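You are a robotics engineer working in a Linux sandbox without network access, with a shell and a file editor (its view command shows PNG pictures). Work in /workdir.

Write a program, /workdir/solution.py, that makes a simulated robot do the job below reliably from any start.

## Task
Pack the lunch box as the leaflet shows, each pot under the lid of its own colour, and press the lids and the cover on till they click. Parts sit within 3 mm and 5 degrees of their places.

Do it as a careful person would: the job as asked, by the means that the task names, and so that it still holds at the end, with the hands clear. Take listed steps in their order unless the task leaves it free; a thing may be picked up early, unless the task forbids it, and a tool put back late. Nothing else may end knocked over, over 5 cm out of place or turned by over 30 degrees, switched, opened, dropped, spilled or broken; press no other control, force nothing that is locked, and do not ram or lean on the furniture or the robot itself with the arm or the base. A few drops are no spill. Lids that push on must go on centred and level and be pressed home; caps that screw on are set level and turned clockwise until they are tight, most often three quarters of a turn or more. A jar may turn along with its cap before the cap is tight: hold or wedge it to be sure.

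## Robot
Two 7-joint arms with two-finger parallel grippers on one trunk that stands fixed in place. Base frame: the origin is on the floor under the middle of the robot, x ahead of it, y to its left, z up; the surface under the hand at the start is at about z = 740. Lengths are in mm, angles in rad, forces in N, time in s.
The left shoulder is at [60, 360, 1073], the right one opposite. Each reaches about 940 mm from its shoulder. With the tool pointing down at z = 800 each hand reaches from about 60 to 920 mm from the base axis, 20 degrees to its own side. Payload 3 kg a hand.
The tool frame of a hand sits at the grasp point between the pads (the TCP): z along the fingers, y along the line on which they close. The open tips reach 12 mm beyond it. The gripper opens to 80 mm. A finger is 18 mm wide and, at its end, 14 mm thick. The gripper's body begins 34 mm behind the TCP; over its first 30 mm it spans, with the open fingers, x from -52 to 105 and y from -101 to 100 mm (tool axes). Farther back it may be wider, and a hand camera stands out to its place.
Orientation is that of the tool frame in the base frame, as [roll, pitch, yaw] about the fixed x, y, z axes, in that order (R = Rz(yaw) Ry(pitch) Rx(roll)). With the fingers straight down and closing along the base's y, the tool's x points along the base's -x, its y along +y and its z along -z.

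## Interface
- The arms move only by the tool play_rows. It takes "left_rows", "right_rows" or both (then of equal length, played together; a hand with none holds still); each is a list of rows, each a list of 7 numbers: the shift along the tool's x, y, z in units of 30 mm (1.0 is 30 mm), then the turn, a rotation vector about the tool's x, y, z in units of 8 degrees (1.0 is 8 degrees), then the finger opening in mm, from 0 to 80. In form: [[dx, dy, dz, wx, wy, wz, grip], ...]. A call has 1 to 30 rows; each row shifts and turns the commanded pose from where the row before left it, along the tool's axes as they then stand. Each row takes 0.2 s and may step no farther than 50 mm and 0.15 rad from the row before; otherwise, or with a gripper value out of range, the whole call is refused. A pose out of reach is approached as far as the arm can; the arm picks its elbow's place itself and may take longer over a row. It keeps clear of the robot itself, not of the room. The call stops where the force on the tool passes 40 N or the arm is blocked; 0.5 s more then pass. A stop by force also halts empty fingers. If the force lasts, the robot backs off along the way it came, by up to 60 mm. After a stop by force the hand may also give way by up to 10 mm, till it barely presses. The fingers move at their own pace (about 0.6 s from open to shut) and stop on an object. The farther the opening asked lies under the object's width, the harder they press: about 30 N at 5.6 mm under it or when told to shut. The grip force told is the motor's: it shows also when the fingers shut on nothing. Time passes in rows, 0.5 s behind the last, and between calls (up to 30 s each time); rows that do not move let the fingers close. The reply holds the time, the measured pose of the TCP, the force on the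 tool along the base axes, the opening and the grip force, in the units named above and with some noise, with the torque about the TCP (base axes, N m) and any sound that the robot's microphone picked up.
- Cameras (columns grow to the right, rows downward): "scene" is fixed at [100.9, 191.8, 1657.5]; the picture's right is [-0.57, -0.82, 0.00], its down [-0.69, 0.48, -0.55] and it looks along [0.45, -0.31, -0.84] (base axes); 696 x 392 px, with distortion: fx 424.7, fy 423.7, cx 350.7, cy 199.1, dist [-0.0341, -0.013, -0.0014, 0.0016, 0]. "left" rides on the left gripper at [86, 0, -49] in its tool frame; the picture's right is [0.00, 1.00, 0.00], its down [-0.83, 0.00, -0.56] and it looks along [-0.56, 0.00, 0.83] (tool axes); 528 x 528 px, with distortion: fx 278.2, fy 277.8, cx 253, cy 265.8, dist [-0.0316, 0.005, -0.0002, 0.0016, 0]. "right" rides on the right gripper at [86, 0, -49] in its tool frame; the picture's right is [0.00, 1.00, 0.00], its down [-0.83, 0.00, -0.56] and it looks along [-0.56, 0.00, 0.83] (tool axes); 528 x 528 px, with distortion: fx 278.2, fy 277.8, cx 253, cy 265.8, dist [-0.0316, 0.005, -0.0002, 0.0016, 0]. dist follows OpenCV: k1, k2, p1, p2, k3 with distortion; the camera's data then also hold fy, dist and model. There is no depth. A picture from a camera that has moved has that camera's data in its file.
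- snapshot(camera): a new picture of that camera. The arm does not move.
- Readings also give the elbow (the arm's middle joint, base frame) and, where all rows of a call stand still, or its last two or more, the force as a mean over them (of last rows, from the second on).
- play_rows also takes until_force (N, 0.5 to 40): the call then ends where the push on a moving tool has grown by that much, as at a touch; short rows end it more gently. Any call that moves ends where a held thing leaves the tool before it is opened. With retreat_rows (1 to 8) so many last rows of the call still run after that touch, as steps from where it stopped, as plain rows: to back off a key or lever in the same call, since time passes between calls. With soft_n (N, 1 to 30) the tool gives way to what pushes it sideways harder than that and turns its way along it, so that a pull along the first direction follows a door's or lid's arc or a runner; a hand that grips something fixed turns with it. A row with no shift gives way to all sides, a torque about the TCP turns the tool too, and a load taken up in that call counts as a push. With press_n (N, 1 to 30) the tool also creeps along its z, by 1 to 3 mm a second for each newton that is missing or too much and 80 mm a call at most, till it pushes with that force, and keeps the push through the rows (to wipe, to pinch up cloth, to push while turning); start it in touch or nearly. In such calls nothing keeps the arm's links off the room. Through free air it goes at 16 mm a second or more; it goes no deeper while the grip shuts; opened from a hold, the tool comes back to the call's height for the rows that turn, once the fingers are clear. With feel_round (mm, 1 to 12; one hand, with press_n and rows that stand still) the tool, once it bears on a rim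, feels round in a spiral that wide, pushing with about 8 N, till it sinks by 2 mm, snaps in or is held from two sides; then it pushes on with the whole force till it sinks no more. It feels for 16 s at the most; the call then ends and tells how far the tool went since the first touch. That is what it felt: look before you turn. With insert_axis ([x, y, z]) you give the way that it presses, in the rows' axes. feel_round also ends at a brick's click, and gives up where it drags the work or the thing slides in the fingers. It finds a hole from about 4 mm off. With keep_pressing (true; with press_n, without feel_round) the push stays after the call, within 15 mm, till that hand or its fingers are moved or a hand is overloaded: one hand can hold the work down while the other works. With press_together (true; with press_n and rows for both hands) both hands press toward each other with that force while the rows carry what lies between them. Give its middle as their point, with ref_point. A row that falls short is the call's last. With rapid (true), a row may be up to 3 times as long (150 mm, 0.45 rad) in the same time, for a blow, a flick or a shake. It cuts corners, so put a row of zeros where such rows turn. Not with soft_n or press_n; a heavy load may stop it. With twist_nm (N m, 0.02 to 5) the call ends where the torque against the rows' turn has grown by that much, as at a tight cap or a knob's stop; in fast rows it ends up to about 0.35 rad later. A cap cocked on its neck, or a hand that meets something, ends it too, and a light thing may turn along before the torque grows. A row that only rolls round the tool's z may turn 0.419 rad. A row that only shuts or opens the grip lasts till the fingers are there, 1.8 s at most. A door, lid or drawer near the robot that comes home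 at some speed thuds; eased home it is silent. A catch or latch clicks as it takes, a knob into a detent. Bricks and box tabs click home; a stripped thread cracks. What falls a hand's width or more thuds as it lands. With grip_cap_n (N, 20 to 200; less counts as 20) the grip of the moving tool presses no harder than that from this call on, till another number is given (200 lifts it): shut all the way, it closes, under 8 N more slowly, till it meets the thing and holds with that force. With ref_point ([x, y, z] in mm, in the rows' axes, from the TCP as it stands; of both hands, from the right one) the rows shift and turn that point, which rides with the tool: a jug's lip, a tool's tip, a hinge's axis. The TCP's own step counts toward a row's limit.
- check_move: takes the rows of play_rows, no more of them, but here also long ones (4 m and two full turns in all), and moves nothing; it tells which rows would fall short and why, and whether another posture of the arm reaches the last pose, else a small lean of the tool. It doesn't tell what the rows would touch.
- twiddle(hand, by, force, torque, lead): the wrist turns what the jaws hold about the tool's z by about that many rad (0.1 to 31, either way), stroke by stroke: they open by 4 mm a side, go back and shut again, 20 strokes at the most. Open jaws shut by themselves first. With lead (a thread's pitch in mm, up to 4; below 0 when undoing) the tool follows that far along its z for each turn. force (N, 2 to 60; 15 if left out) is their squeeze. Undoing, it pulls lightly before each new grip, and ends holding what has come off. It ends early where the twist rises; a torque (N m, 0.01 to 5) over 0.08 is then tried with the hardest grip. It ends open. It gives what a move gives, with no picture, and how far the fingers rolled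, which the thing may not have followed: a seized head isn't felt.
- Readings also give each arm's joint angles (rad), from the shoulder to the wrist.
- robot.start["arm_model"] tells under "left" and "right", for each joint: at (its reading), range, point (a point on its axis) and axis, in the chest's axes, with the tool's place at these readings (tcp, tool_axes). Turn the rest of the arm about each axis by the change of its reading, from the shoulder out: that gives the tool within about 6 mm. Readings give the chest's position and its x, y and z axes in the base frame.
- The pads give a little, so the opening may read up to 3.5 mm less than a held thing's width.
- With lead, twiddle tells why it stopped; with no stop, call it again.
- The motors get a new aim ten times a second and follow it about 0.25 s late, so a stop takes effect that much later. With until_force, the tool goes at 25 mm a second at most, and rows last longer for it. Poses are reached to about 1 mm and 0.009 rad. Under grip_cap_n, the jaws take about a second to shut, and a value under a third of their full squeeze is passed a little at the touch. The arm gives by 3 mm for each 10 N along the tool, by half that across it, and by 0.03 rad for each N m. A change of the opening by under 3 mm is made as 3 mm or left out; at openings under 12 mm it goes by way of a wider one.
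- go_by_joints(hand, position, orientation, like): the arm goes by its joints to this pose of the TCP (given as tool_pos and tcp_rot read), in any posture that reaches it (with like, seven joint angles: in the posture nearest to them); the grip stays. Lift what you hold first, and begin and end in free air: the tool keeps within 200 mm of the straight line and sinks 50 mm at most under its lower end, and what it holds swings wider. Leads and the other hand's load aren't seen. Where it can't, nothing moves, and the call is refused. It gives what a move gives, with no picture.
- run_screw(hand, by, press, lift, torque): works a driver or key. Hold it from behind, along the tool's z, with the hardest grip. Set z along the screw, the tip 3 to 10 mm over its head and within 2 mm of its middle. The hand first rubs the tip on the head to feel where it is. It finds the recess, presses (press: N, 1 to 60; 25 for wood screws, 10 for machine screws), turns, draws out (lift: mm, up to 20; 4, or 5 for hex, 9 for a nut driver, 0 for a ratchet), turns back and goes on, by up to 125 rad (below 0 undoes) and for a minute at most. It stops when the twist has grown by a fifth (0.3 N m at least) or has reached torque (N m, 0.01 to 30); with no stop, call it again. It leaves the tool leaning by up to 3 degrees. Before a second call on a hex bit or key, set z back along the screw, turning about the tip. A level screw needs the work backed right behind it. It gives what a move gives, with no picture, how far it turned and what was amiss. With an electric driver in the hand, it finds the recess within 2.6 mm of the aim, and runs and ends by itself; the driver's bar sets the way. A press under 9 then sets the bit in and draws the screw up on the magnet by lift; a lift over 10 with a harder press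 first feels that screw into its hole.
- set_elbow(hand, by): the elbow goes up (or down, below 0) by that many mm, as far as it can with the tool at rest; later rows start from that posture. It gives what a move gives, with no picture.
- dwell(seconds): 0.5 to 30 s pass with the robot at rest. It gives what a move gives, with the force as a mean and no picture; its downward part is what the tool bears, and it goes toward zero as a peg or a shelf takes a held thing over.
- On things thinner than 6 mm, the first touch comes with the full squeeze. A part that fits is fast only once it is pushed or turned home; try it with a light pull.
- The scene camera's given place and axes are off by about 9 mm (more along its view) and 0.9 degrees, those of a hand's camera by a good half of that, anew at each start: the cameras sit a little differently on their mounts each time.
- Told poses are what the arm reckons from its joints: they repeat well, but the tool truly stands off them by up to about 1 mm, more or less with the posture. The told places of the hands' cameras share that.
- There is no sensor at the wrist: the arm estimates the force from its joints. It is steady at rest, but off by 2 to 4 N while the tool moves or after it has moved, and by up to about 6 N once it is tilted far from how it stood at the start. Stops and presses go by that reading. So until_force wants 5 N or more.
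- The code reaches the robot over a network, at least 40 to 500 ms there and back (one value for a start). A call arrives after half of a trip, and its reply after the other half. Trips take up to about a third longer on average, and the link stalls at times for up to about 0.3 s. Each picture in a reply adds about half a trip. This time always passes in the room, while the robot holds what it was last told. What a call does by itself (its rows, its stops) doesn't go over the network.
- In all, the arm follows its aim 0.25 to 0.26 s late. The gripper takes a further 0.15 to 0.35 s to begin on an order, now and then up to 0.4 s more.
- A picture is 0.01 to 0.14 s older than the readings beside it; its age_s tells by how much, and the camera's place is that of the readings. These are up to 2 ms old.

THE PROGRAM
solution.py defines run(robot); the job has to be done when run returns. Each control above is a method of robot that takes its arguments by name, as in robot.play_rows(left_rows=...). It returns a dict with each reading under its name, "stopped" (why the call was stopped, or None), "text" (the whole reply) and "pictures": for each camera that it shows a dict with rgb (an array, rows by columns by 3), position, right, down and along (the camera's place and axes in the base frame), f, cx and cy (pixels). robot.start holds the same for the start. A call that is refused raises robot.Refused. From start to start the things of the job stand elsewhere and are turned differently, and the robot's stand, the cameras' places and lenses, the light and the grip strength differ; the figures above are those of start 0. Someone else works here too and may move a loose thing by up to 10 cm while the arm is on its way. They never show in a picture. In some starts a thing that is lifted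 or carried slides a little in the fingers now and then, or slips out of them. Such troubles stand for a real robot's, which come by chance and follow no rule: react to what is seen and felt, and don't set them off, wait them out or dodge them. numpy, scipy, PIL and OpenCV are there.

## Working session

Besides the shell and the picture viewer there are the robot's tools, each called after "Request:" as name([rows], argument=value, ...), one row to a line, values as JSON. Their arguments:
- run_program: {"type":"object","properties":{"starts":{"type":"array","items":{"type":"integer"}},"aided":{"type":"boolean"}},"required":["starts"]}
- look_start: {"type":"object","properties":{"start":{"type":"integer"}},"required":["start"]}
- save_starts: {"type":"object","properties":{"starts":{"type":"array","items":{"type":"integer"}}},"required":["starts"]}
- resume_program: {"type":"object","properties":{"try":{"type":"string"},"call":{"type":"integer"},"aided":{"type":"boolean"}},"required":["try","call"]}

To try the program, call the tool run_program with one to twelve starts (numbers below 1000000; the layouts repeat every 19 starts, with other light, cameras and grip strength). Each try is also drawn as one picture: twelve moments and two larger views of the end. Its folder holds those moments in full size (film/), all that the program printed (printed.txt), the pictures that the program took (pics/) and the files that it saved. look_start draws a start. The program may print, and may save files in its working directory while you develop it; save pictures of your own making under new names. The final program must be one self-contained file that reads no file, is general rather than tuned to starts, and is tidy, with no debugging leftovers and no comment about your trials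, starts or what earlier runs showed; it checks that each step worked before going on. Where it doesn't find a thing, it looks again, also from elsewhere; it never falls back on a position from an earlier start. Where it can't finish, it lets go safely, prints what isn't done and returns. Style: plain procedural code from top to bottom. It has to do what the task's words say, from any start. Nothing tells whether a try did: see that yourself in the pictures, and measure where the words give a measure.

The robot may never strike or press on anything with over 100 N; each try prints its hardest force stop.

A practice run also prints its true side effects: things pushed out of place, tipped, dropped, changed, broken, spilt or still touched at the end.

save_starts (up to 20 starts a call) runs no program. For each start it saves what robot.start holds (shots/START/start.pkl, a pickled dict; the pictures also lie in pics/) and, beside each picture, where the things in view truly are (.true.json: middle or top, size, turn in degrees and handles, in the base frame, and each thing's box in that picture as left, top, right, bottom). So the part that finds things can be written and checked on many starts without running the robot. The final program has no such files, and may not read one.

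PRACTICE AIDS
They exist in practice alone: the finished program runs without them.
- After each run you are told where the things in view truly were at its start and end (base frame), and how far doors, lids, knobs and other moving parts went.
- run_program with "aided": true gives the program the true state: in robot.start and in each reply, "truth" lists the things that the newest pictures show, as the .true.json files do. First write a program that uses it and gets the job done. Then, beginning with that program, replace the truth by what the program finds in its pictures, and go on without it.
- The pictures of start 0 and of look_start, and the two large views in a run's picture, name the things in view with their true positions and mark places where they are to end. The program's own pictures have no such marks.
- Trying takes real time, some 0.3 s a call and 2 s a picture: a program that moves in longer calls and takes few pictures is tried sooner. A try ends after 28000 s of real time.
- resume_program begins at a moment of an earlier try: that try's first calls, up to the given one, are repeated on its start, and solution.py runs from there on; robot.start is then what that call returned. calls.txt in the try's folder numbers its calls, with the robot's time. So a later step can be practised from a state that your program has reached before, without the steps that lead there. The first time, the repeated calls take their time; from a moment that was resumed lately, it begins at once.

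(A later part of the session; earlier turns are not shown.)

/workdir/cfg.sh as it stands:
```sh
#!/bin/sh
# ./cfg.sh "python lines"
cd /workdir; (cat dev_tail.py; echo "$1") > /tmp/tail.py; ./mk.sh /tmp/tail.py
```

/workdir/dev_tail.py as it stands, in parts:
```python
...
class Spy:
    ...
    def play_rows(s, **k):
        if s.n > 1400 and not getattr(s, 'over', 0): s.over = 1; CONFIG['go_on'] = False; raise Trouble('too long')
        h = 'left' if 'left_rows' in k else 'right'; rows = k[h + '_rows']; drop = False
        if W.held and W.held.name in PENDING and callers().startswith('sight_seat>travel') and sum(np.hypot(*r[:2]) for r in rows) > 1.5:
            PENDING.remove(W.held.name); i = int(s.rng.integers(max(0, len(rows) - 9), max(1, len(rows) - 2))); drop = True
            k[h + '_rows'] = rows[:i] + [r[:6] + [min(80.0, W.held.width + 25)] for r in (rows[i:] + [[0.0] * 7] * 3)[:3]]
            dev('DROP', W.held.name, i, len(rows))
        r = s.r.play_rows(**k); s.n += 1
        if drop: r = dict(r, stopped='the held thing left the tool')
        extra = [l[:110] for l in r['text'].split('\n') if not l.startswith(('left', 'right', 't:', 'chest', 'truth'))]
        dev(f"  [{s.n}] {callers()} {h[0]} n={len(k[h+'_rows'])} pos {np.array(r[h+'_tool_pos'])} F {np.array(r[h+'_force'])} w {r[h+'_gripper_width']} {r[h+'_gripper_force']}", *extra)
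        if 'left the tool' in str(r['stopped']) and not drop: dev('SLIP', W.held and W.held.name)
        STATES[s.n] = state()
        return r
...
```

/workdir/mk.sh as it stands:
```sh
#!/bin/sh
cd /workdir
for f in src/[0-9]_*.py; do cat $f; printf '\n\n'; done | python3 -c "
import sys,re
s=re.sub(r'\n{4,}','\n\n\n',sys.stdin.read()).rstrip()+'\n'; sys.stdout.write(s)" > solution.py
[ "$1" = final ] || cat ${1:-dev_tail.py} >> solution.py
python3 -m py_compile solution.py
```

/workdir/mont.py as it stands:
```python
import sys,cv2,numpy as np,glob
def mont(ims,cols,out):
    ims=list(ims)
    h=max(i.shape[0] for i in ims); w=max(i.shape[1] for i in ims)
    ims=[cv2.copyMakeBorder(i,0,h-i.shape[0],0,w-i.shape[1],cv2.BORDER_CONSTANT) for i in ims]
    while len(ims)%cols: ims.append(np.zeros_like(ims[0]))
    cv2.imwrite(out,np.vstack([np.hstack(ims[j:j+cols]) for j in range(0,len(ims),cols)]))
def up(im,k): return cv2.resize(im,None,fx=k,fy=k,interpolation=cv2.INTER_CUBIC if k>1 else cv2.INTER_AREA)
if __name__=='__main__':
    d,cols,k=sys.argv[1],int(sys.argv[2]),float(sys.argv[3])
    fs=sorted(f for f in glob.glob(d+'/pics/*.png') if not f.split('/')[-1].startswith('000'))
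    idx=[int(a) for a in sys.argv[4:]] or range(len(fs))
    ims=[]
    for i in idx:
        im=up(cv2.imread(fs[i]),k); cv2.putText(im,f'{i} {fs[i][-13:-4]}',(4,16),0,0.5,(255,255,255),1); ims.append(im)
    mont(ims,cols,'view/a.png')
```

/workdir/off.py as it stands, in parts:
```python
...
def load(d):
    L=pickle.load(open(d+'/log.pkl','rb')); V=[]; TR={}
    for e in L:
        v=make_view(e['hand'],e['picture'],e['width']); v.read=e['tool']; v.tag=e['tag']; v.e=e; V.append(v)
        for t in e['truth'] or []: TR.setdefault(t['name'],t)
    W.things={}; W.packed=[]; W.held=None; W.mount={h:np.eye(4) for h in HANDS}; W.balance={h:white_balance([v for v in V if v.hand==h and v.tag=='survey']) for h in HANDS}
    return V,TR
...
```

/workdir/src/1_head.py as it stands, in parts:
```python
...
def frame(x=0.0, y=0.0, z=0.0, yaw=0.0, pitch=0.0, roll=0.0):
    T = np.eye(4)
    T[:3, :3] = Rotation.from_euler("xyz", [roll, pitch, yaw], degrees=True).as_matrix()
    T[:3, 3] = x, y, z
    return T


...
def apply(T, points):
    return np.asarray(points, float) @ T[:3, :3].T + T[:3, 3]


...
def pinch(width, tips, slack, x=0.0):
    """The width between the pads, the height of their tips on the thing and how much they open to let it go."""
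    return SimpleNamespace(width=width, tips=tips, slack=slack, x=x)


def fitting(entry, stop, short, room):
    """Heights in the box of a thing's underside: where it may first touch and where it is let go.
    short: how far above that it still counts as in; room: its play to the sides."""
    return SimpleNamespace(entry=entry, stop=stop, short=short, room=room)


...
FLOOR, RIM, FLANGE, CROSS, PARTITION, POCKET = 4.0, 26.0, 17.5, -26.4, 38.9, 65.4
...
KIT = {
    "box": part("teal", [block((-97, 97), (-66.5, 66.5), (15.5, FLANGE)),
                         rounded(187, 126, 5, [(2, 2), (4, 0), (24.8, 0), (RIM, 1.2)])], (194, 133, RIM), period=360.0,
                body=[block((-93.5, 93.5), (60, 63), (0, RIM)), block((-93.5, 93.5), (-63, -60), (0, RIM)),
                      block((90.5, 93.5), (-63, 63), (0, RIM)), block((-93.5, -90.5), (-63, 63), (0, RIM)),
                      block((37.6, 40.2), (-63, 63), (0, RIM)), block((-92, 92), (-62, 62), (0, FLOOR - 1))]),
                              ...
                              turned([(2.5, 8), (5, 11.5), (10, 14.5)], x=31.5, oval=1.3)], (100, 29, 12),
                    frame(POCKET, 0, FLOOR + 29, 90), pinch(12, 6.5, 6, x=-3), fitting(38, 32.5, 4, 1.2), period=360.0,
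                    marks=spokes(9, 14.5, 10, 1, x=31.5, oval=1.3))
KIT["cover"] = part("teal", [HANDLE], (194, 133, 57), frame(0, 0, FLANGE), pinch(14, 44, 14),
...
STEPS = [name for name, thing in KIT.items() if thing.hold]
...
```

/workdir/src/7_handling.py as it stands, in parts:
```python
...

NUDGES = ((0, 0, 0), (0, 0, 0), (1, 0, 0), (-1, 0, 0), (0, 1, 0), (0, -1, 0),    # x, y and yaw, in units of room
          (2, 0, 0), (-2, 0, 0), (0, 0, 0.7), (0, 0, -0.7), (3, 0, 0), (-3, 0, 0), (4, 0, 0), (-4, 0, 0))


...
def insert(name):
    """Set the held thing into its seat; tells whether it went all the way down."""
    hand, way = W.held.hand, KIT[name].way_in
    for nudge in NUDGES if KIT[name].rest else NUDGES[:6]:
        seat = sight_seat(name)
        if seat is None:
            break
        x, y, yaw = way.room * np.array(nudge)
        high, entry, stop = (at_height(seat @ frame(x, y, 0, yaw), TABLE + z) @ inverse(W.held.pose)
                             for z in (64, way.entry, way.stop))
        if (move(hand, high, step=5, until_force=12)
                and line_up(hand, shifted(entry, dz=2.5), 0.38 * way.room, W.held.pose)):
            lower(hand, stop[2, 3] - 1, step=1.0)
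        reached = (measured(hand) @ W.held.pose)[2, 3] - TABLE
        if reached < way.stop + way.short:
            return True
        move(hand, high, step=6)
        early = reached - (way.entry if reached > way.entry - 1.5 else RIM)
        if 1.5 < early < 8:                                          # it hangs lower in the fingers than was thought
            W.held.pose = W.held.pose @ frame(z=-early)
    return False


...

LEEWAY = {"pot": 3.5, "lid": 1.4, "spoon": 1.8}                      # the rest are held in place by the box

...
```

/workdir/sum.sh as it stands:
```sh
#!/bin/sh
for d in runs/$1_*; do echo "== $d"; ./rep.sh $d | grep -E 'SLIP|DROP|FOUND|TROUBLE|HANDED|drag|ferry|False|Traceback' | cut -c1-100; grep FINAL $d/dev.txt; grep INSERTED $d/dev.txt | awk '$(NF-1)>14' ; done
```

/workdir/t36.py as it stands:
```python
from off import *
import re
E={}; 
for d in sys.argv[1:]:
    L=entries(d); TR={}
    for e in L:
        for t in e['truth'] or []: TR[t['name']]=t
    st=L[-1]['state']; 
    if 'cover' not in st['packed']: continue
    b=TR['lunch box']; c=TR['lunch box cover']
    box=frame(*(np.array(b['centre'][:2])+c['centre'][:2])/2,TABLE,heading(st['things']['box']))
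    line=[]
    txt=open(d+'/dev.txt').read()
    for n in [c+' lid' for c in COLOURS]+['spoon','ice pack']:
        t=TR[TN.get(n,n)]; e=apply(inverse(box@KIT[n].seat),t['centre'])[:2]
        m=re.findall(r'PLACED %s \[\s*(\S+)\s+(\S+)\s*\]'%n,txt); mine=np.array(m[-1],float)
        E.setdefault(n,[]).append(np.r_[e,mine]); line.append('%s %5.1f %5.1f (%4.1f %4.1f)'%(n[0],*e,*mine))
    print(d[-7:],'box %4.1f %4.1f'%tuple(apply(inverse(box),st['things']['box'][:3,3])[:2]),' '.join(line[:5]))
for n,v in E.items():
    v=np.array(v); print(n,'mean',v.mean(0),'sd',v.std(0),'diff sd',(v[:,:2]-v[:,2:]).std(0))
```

```bash
cd /workdir && sed -i "s/m=re.findall(r'PLACED %s \\\\\[/m=re.findall(r'PLACED %s (?:True )?\\\\[/" t36.py && grep findall t36.py && python3 t36.py runs/024_* runs/025_*; cat t39.py | head -30
```

```text
        m=re.findall(r'PLACED %s (?:True )?\[\s*(\S+)\s+(\S+)\s*\]'%n,txt); mine=np.array(m[-1],float)
start22 box  0.3  0.6 r   0.7   0.1 ( 0.1  0.1) y   0.9   1.3 ( 0.7  0.9) g   1.4   1.0 ( 0.2  1.1) b   1.2  -0.1 ( 0.8 -0.4) s  -0.1  -0.1 (-1.0 -0.3)
start24 box  0.7  0.1 r   0.5  -0.7 ( 0.1 -1.2) y  -0.5   1.2 (-0.1  0.2) g   1.3  -0.7 ( 0.9 -1.0) b   0.3  -0.8 ( 0.7 -1.0) s   0.9   0.4 (-0.1  0.0)
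start26 box  0.7 -0.5 r   0.2   0.7 ( 0.1  0.5) y   0.5   0.8 (-0.2  1.1) g   1.0   0.5 ( 0.3  0.7) b   1.3   0.6 ( 0.3 -0.0) s   0.1  -0.9 (-0.1 -0.6)
start28 box -0.4 -0.9 r   1.1  -0.4 ( 1.2 -0.1) y  -0.2  -0.6 (-0.5 -0.4) g  -0.6   0.2 (-0.5  0.2) b  -0.1  -1.2 (-0.7 -0.2) s   0.7  -0.4 ( 0.2 -0.2)
start30 box  1.9  1.0 r   0.3  -0.2 (-0.2 -0.7) y   0.3  -1.0 (-0.8 -0.9) g  -0.5   0.8 (-1.0  0.4) b   0.5  -1.0 (-0.3 -1.2) s   1.2  -1.6 ( 0.5 -0.6)
start32 box  0.5 -0.7 r  -0.2  -0.7 (-0.2 -0.6) y   0.1  -0.5 (-0.6 -0.0) g  -0.6  -0.9 (-0.6 -0.6) b   0.8   0.2 ( 0.1 -0.2) s  -0.6   0.2 ( 0.3 -0.7)
start37 box  0.2  1.0 r   0.2   0.1 ( 0.5 -0.2) y  -0.5  -0.5 ( 0.5 -0.8) g  -0.1  -1.2 (-0.2 -0.9) b  -0.8  -0.7 (-0.1 -0.3) s   1.4  -0.1 ( 0.6 -0.6)
tart100 box  0.3  0.1 r   0.5   0.4 ( 0.4  0.2) y  -0.4   0.2 (-0.1 -0.1) g   0.2   0.4 ( 1.0 -0.4) b   0.2   0.2 ( 0.3  0.1) s   0.8   0.4 ( 0.3 -0.2)
tart101 box -0.1 -0.8 r   0.5   0.2 ( 0.5  0.4) y  -0.5  -1.0 (-0.1 -0.7) g   0.3  -0.8 ( 0.9 -0.7) b  -0.7  -0.0 (-0.5 -0.1) s   0.8   0.4 ( 0.2 -0.2)
tart102 box  0.5 -0.3 r   1.1   0.5 ( 0.9  0.6) y   0.5  -0.2 ( 0.2  0.9) g  -0.0   1.1 ( 0.2  1.0) b   0.5  -0.5 ( 0.9  0.6) s   0.2   1.1 ( 0.1  0.2)
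tart103 box -0.4  1.6 r   0.0   0.5 ( 0.2  0.6) y   0.2   0.9 (-0.1  0.4) g   0.4   0.4 ( 0.5  0.4) b   0.8  -0.1 ( 0.6 -0.8) s   1.1   0.4 (-0.2  0.2)
tart104 box  0.5  0.5 r  -0.8  -0.1 (-0.7  0.4) y  -0.1   0.4 (-0.6  0.1) g  -0.6   0.2 (-0.8 -0.4) b   0.0  -0.3 (-0.6 -0.6) s   0.7  -0.4 ( 0.3 -0.6)
tart105 box -1.2  0.9 r  -0.7  -0.5 (-1.0 -0.2) y  -0.1   0.3 (-0.4  0.4) g  -0.7  -0.1 (-1.1 -0.3) b  -0.9  -0.5 (-0.7 -1.0) s   0.5   0.8 ( 0.2 -0.7)
tart106 box  0.0  0.7 r   0.4   0.0 ( 0.1 -0.1) y   0.4  -0.0 ( 0.3  0.1) g   0.4   0.0 ( 0.5 -0.3) b   0.4  -1.0 ( 0.7 -0.7) s   1.0  -0.6 ( 0.3 -0.7)
tart107 box -0.3  1.1 r   0.6  -1.5 ( 0.7 -0.7) y  -0.8  -0.5 (-0.8  0.7) g  -1.0  -0.8 (-0.3 -0.8) b  -0.5  -1.0 ( 0.1 -0.4) s  -1.2  -1.0 (-0.9 -1.4)
tart108 box -0.5  1.2 r   0.1   0.6 (-0.0  0.1) y  -1.7   0.7 (-1.2 -0.3) g  -1.7   0.5 (-1.0 -0.2) b  -1.5  -0.6 (-0.8 -1.1) s  -0.0   0.1 ( 0.5 -1.7)
tart109 box  0.8 -0.2 r  -0.7   0.9 (-0.3  0.8) y   0.0  -0.6 (-0.1 -0.2) g  -0.7   0.9 (-0.7  0.1) b  -0.6   0.7 (-0.9  0.1) s   0.1   0.3 ( 0.3 -0.1)
tart110 box  1.6 -0.2 r   1.3  -0.1 ( 0.7 -0.6) y   0.3   0.0 (-0.1 -0.1) g  -0.5  -0.1 (-0.9 -0.7) b   0.5   0.0 ( 0.0 -0.8) s   1.1  -0.6 ( 0.1 -0.0)
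tart111 box  0.6 -0.3 r   1.3  -0.1 ( 0.9 -0.7) y   1.3   0.0 ( 0.7  0.2) g   0.5  -0.1 ( 0.3  0.1) b   1.5   0.0 ( 0.6 -0.2) s   2.1   0.4 ( 1.4  0.2)
red lid mean [ 0.34 -0.02  0.22 -0.07] sd [0.63 0.57 0.54 0.54] diff sd [0.27 0.37]
yellow lid mean [-0.02  0.05 -0.17  0.09] sd [0.64 0.67 0.5  0.56] diff sd [0.49 0.55]
green lid mean [-0.08  0.07 -0.12 -0.1 ] sd [0.77 0.67 0.69 0.61] diff sd [0.49 0.36]
blue lid mean [ 0.15 -0.32  0.02 -0.43] sd [0.79 0.55 0.58 0.47] diff sd [0.54 0.54]
spoon mean [ 0.56 -0.06  0.16 -0.41] sd [0.74 0.65 0.51 0.5 ] diff sd [0.56 0.64]
ice pack mean [ 0.03 -0.24  0.09 -0.08] sd [0.62 0.86 0.56 0.45] diff sd [0.54 0.76]
from off import *
R=[]
for d in sys.argv[1:]:
    L=entries(d); TR={}; row=[]
    for i,e in enumerate(L):
        for t in e['truth'] or []: TR[t['name']]=t
        st=e['state']
        if 'spoon' in st['packed'] and 'look_at_box' in e['tag'] and 'cover' not in st['packed'] and TR['picnic spoon'].get('tilt',0)<5:
            v=use(e); W.things['box']=fit([v],'box',W.things['box'])
            T=fit([v],'spoon',W.things['spoon'],(8,4,2,2)); F=fit([v],'spoon',T,(3,2,2),SLIDING+('z',))
            I=fit([v],'ice pack',W.things['ice pack'],(6,4,2,2))
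            tb=frame(*TR['lunch box']['centre'][:2],TABLE,heading(W.things['box']))
            true=apply(inverse(tb@KIT['spoon'].seat),TR['picnic spoon']['centre'])[:2]
            ti=apply(inverse(tb@KIT['spoon'].seat),TR['ice pack']['centre'])[:2]
            mine=(inverse(seat_of('spoon'))@T)[:2,3]; mi=(inverse(seat_of('spoon'))@I)[:2,3]
            a=wrap(heading(v.tool)-heading(T))
            print(d[-7:],i,v.hand[0],'view %4.0f'%a,'true',true.round(1),'mine',mine.round(1),'z %.1f'%(F[2,3]-T[2,3]),(inverse(seat_of('spoon'))@F)[:2,3].round(1),'ice',ti.round(1),mi.round(1)); R.append(np.r_[a,mine-true,mi-ti])
R=np.array(R)
for lo,hi in((-45,45),(135,181),(45,135)):
    r=R[(abs(R[:,0])>=lo)&(abs(R[:,0])<hi)]
    if len(r): print(lo,len(r),r[:,1:].mean(0),r[:,1:].std(0))
```

View /workdir/runs/025_start111/film.png

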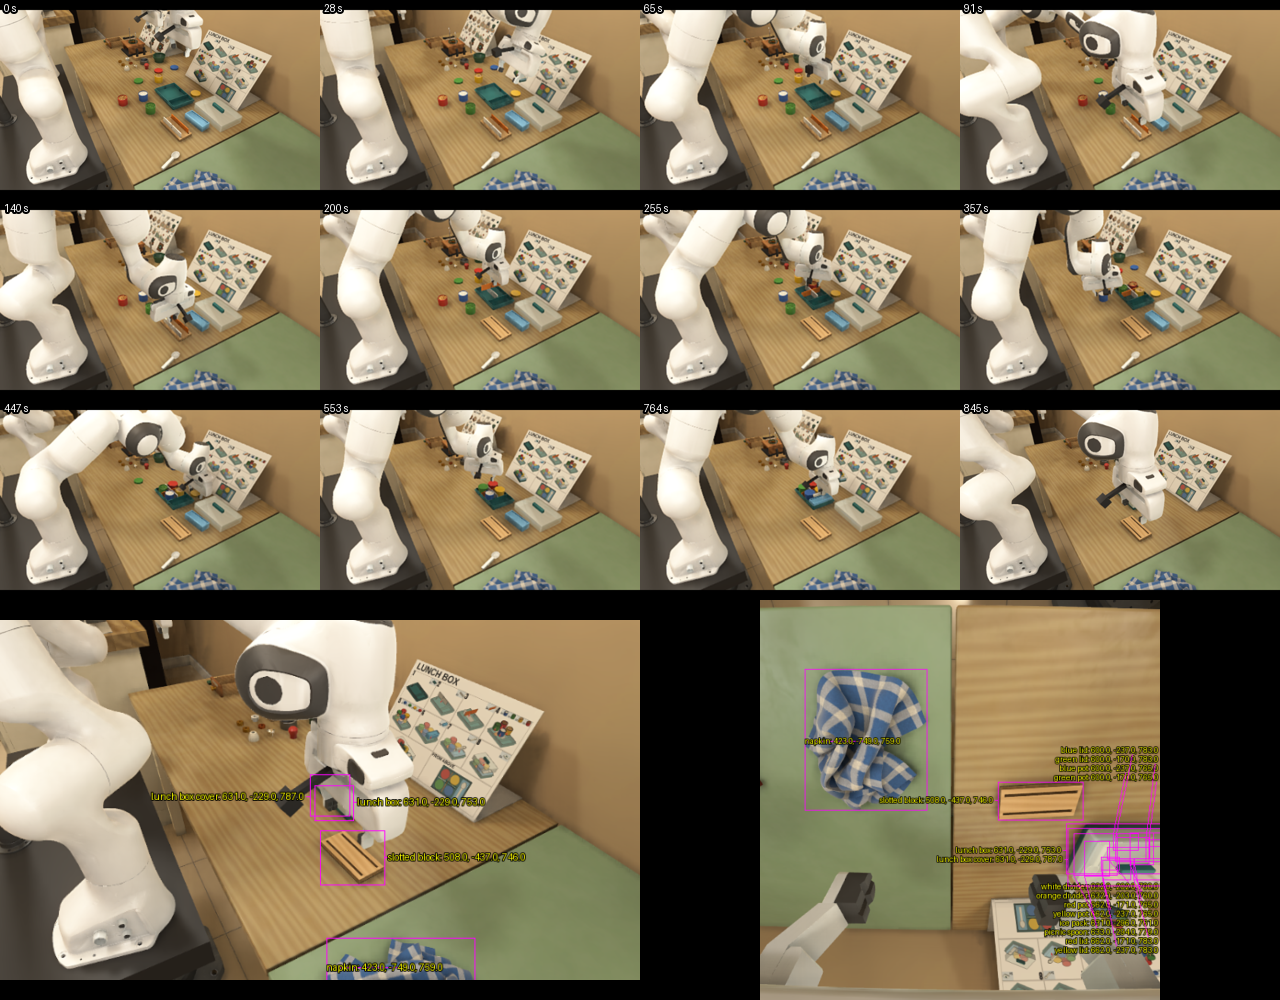

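```bash
cd /workdir && ls runs/025_start111 runs/025_start111/film; python3 -c "
import json
for t in json.load(open('shots/0/pics/000_scene.true.json')) if isinstance(json.load(open('shots/0/pics/000_scene.true.json')),list) else json.load(open('shots/0/pics/000_scene.true.json')).values():
    print(str(t)[:260])
" | head -20
```

```text
runs/025_start111:
calls.txt
dev.txt
film
film.png
log.pkl
pics
printed.txt
solution.py
states.pkl

runs/025_start111/film:
00_0s.png
01_28s.png
02_65s.png
03_91s.png
04_140s.png
05_200s.png
06_255s.png
07_357s.png
08_447s.png
09_553s.png
10_764s.png
11_845s.png
0.0
[{'name': 'lunch box', 'centre': [697.0, -232.0, 753.0], 'size': [194.0, 133.0, 26.0], 'yaw': 141.0, 'tilt': 0, 'foot_top_z': [740.0, 766.0], 'box': [328, 124, 381, 185]}, {'name': 'white divider', 'centre': [535.0, -443.0, 760.0], 'size': [127.0, 4.0, 32.0], 
```

```bash
cd /workdir && ls view pics | head -60; ls runs | head -12; grep -l -i leaflet *.py
```

```text
pics:

view:
a.png
b.png
s0.png
s12.png
s18.png
s6.png
002_start8
003_start8
004_start8
005_start8
006_start8
007_start0
007_start18
007_start2
008_start8
009_start8
010_start8
011_start8
solution.py
```

```bash
cd /workdir && ls runs/002_start8 runs/002_start8/pics | head -50 | tr '\n' ' '; python3 - <<'E'
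import glob,cv2,numpy as np
from mont import mont
f=sorted(glob.glob('runs/002_start8/pics/*.png')+glob.glob('runs/003_start8/pics/*.png'))
print(len(f)); ims=[]
for p in f[:48]:
    im=cv2.resize(cv2.imread(p),(200,200),interpolation=cv2.INTER_AREA); cv2.putText(im,p[5:8]+' '+p.split('/')[-1][:9],(2,12),0,0.4,(255,255,255),1); ims.append(im)
mont(ims,8,'view/a.png')
E
```

```text
runs/002_start8: pics  runs/002_start8/pics: 000_left.json 000_left.png 000_right.json 000_right.png 000_scene.json 000_scene.png 17
```

View /workdir/view/a.png

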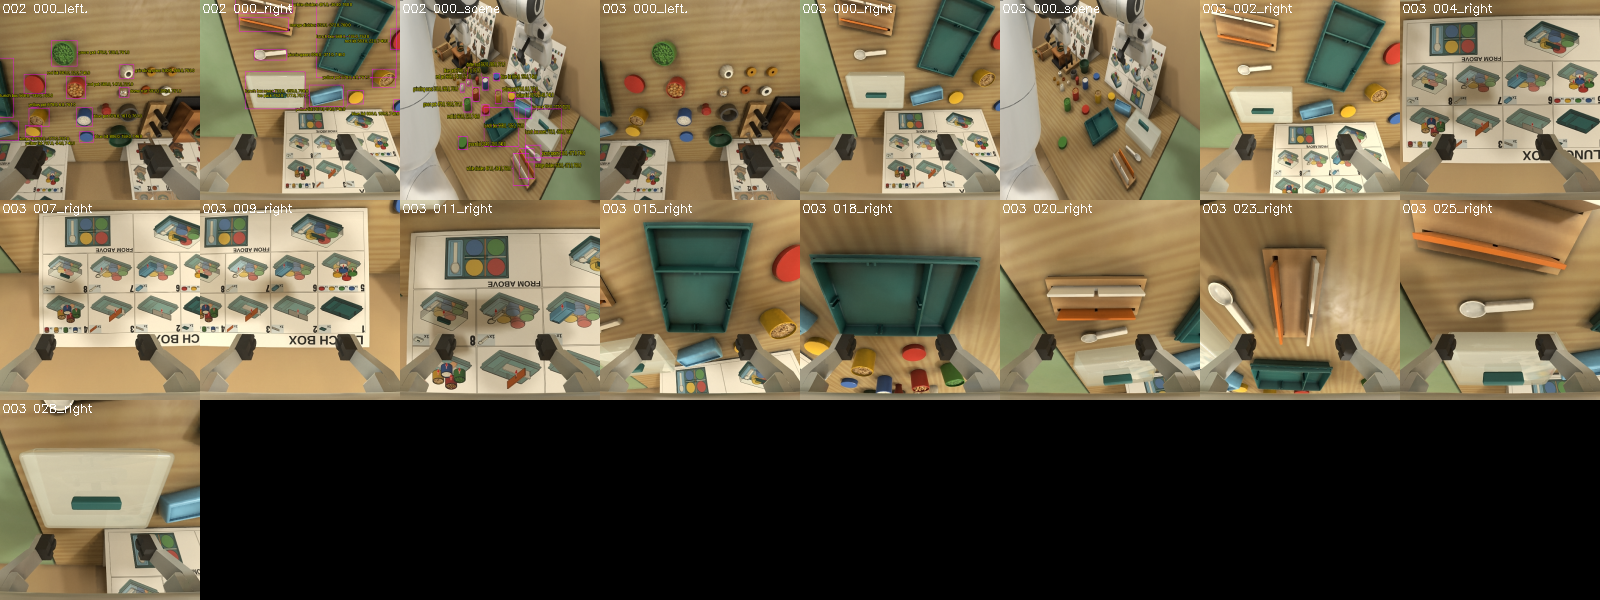

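```bash
cd /workdir && cat > t47.py <<'E'
from off import *
import json
im=cv2.imread('runs/003_start8/pics/011_right.png'); c=json.load(open('runs/003_start8/pics/011_right.json'))
K=np.array([[c['f'],0,c['cx']],[0,c.get('fy',c['f']),c['cy']],[0,0,1]]); s=4; K2=K.copy(); K2[:2]*=s; K2[:2,2]+=(s-1)/2
m1,m2=cv2.initUndistortRectifyMap(K,np.array(c['dist']),None,K2,(528*s,528*s),cv2.CV_32FC1); U=cv2.remap(im,m1,m2,cv2.INTER_CUBIC)
g=U[:,:,2].astype(float); roi=np.zeros(g.shape,np.uint8); roi[90*s:222*s,100*s:305*s]=1
mask=((g<110)&(roi>0)).astype(np.uint8); cs=max(cv2.findContours(mask,cv2.RETR_EXTERNAL,cv2.CHAIN_APPROX_NONE)[0],key=cv2.contourArea)
q=cv2.approxPolyDP(cs,25,True)[:,0].astype(float); P=cs[:,0].astype(float); lines=[]
for a,b in zip(q,np.roll(q,-1,0)):
    d=(b-a)/np.linalg.norm(b-a); t=(P-a)@d; n=(P-a)@[-d[1],d[0]]; sel=(abs(n)<12)&(t>30)&(t<np.linalg.norm(b-a)-30)
    vx,vy,x,y=cv2.fitLine(P[sel].astype(np.float32),cv2.DIST_HUBER,0,.01,.01).ravel(); lines.append(np.cross([x,y,1],[x+vx,y+vy,1]))
C=np.array([(lambda h:h[:2]/h[2])(np.cross(lines[i-1],lines[i])) for i in range(4)]); m=C.mean(0)
k=7; f=lambda x,y:((x+105)*k,(75-y)*k)
dst=[f(97*(1 if p[0]<m[0] else -1),66.5*(1 if p[1]>m[1] else -1)) for p in C]
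R=cv2.warpPerspective(U,cv2.getPerspectiveTransform(C.astype(np.float32),np.array(dst,np.float32)),(210*k,150*k),flags=cv2.INTER_CUBIC)
for n in STEPS:
    if n.endswith(('pot','cover')): continue
    for sh in KIT[n].outline:
        p=np.array([f(x,y) for x,y,_ in apply(KIT[n].seat,sh.points)]); cv2.polylines(R,[cv2.convexHull(p.round().astype(np.int32))],True,(255,0,255),1)
cv2.imwrite('view/a.png',R)
E
python3 t47.py
```

```text
(no output)
```

View /workdir/view/a.png

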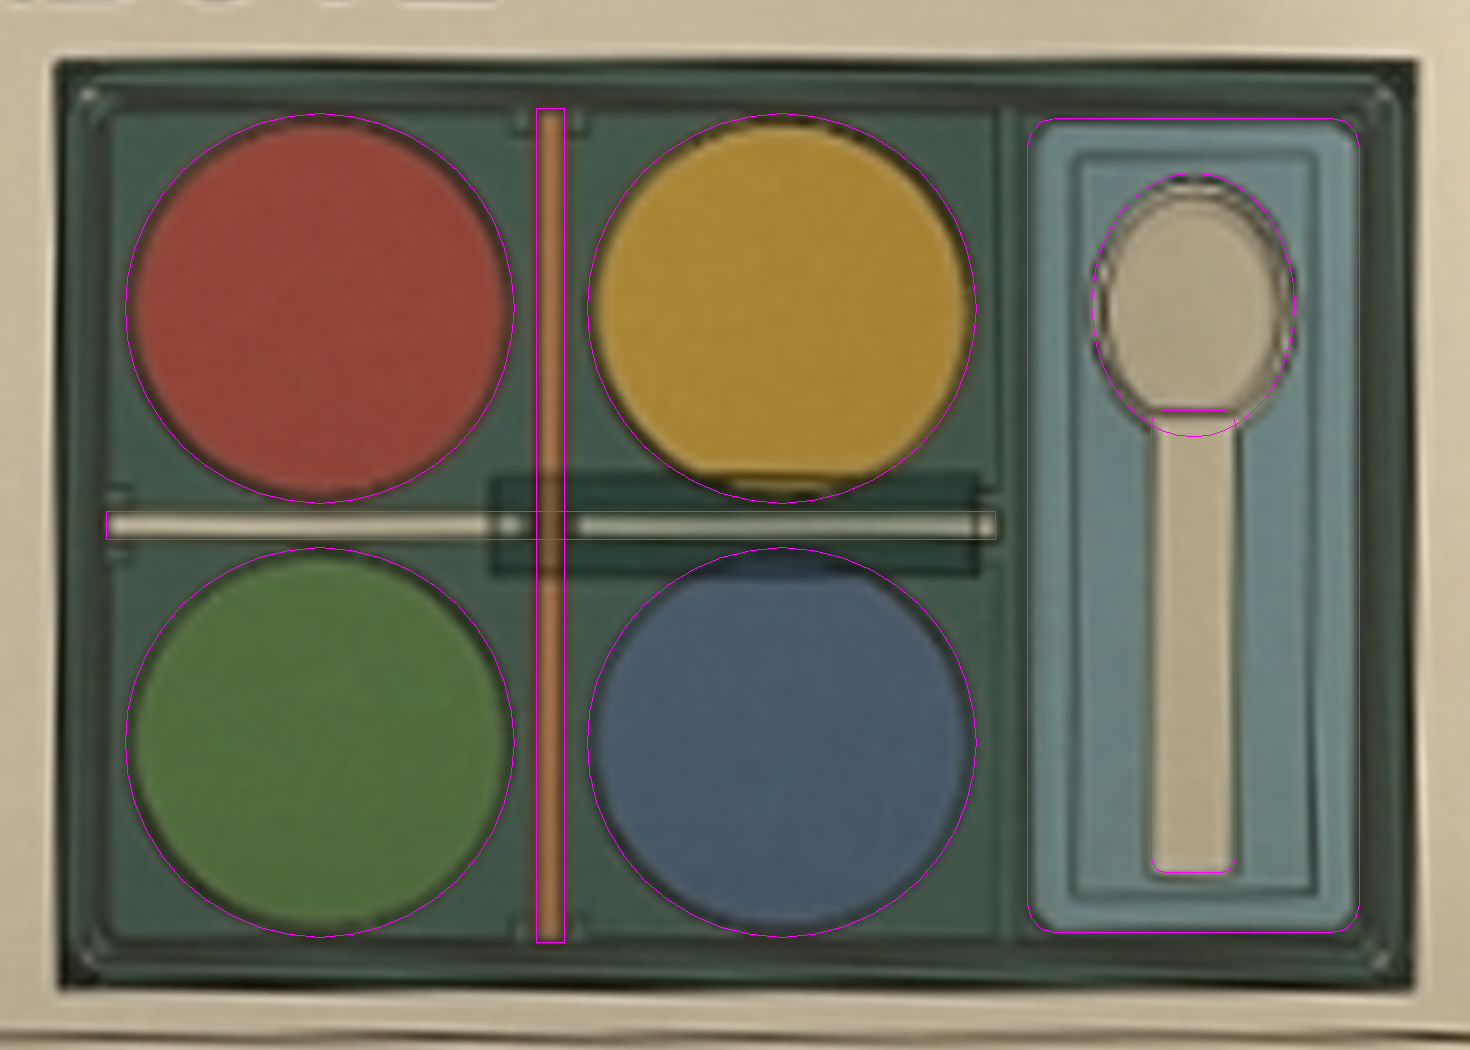

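```bash
cd /workdir && python3 - <<'E'
def sub(p,pairs):
    s=open(p).read()
    for a,b in pairs:
        assert a in s,(p,a)
        s=s.replace(a,b)
    open(p,'w').write(s)
sub('src/1_head.py',[('''frame(POCKET, 0, FLOOR + 29, 90), pinch(12, 6.5, 6, x=-3), fitting(38, 32.5, 4, 1.2), period=360.0,
                    marks=''','''frame(POCKET, -0.5, FLOOR + 29, 90), pinch(12, 6.5, 6, x=-3), fitting(38, 32.5, 4, 1.2),
                    period=360.0, marks=''')])
sub('src/7_handling.py',[('''NUDGES = ((0, 0, 0), (0, 0, 0), (1, 0, 0), (-1, 0, 0), (0, 1, 0), (0, -1, 0),    # x, y and yaw, in units of room
          (2, 0, 0), (-2, 0, 0), (0, 0, 0.7), (0, 0, -0.7), (3, 0, 0), (-3, 0, 0), (4, 0, 0), (-4, 0, 0))
''','''NUDGES = ((0, 0, 0), (0, 0, 0), (1, 0, 0), (-1, 0, 0), (0, 1, 0), (0, -1, 0))    # x, y and yaw, in units of room
ENDWISE = ((2, 0, 0), (-2, 0, 0), (0, 0, 0.7), (0, 0, -0.7), (3, 0, 0), (-3, 0, 0), (4, 0, 0), (-4, 0, 0))
ASLANT = tuple(product((1.2, -1.2), (1.2, -1.2), (0,)))
'''),('for nudge in NUDGES if KIT[name].rest else NUDGES[:6]:','for nudge in NUDGES + (ENDWISE if KIT[name].rest else ASLANT):'),
('"spoon": 1.8}','"spoon": 1.6}')])
E
python3 lint.py; for d in runs/0*; do [ -f $d/dev.txt ] && grep -H -B1 -A1 '^SLIP' $d/dev.txt | sed 's/runs\///; s/\/dev.txt//' | awk 'NR%4!=0' | cut -c1-115 ; done | grep -v '^--' | tr -s ' ' | grep -E 'SLIP|left the|travel|lower|line_up|rise>move [lr] n=7' | tail -50; grep -h -A40 '^SLIP' runs/02*/dev.txt | grep -E '^(SLIP|FOUND)' | cut -c1-130 | tr -s ' '
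```

```text
unused ['run']
long []
021_start41- [773] hand_over>travel>move l n=4 pos [ 504.6 -169.5 896.3] F [ 1.2 1.4 -1.9] w 0.0 33.8 stopped in
021_start41:SLIP orange divider
022_start32- [227] sight_seat>travel>move r n=9 pos [ 577.3 -154.1 857.1] F [ 0.5 -0.6 -1.4] w 16.6 0.2 stopped i
022_start32:SLIP blue pot
022_start49- [223] sight_seat>travel>move l n=15 pos [747.2 90.8 839.1] F [-4.5 -1.2 -1.2] w 0.0 21.9 stopped in 
022_start49:SLIP red lid
022_start55- [150] deliver>rise>move r n=7 pos [ 516.8 -122.2 808.3] F [ 0.3 -1.3 -2. ] w 38.0 0.0 stopped in row
022_start55:SLIP yellow pot
023_start77- [152] sight_seat>travel>move r n=7 pos [692.8 -27.4 858. ] F [-0.2 0.6 0.5] w 0.0 33.3 stopped in r
023_start77:SLIP yellow pot
023_start77- [3141] deliver>rise>move l n=7 pos [ 478.5 -157.7 849.3] F [-2.4 4.7 -5. ] w 0.0 31.8 stopped in ro
023_start77:SLIP cover
023_start77- [3363] sight_seat>travel>move r n=3 pos [ 628.5 -154.7 869.9] F [ 3.5 2.7 -1. ] w 0.0 29.3 stopped 
023_start77:SLIP cover
023_start86- [711] sight_seat>travel>move r n=14 pos [540.6 -68.5 867.2] F [-0.8 0.8 -1.1] w 0.0 33.7 stopped in 
023_start86:SLIP cover
023_start90- [71] sight_seat>travel>move r n=12 pos [ 574.9 -292.5 842.1] F [-1.7 0.8 0.5] w 0.0 23.0 stopped i
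023_start90:SLIP white divider
024_start22- [623] hand_over>travel>move r n=13 pos [ 510. -398.8 883.5] F [ 2.5 -1.9 -0.3] w 0.0 30.1 heard: th
024_start22:SLIP spoon
024_start28- [181] sight_seat>travel>move r n=9 pos [663.3 -89.5 857.5] F [0.2 1.2 0.1] w 37.8 0.0 stopped in row 
024_start28:SLIP yellow pot
024_start28- [790] hand_over>travel>move l n=4 pos [462.8 37.7 900.4] F [ 0. -1.1 0.8] w 0.0 22.0 stopped in ro
024_start28:SLIP ice pack
025_start100- [203] set_aside>travel>move r n=3 pos [810.6 -80.4 852.2] F [ 0.4 -0.3 0.3] w 37.2 0.0 stopped in r
025_start100:SLIP green pot
025_start107- [133] sight_seat>travel>move r n=8 pos [527.9 -19. 856.9] F [ 1.3 2.1 -0.6] w 0.0 24.3 stopped in 
025_start107:SLIP red pot
025_start109- [72] sight_seat>travel>move r n=12 pos [ 577.2 -281.5 842.4] F [-0.5 0. 1. ] w 0.0 28.4 stopped 
025_start109:SLIP white divider
SLIP orange divider
SLIP blue pot
FOUND blue pot pics 39-47 [ 540. -141. 740. 57.] err [ 1. -0.7 0. ] tilt 0/0 12s
SLIP red lid
FOUND red lid pics 40-48 [755. 134. 740. 179.] err [ 0.1 -0. 0. ] tilt 0/0 6s
SLIP yellow pot
FOUND yellow pot pics 31-39 [ 511. -121. 740. 2.] err [-1.2 1.1 0. ] tilt 0/0 11s
SLIP yellow pot
FOUND yellow pot pics 32-40 [787. -25. 740. 23.] err [0.4 0.7 0. ] tilt 0/0 12s
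SLIP cover
FOUND cover pics 493-501 [ 459. -167. 767. 133.] err [ 1. 0.3 -0.1] tilt 18/18 5s
SLIP cover
FOUND cover pics 523-531 [ 634. -157. 740. 63.] err [0.5 0.5 0.5] tilt 0/0 1s
SLIP cover
FOUND cover pics 120-128 [520. -45. 740. 75.] err [0.4 0.2 0.5] tilt 0/0 1s
SLIP white divider
FOUND white divider pics 22-30 [ 566. -332. 753. 91.] err [ 0.2 -0.8 -0.4] tilt 0/0 8s
SLIP spoon
FOUND spoon pics 93-101 [ 511. -438. 740. 23.] err [ 0.3 -0.4 0. ] tilt 0/0 5s
SLIP yellow pot
FOUND yellow pot pics 41-49 [668. -73. 769. 49.] err [-0.8 0.4 0. ] tilt 90/90 in box 8s
SLIP ice pack
FOUND ice pack pics 142-150 [ 467. 38. 764. -105.] err [-1.1 -0.3 0.7] tilt 90/90 8s
SLIP green pot
FOUND green pot pics 44-52 [ 806. -110. 740. 179.] err [-0.2 0.2 0. ] tilt 0/0 4s
SLIP red pot
FOUND red pot pics 28-36 [519. -8. 740. 128.] err [1.1 0.4 0. ] tilt 0/0 6s
SLIP white divider
FOUND white divider pics 22-30 [ 569. -323. 753. 87.] err [ 1.6 -1.1 -0. ] tilt 0/0 4s
```

```bash
cd /workdir && sed -i "s/i = int(s.rng.integers(max(0, len(rows) - 9), max(1, len(rows) - 2)))/i = int(s.rng.integers(0, 3) if CONFIG.get('early') else s.rng.integers(max(0, len(rows) - 9), max(1, len(rows) - 2)))/" dev_tail.py && ./cfg.sh "CONFIG.update(go_on=False, early=True, drops=lambda rng: [str(rng.choice(STEPS[:2])), str(rng.choice(STEPS[2:6])), str(rng.choice(STEPS[6:10]))] + [str(n) for n in rng.choice(STEPS[10:], 2, replace=False)])"
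```

```text
(no output)
```

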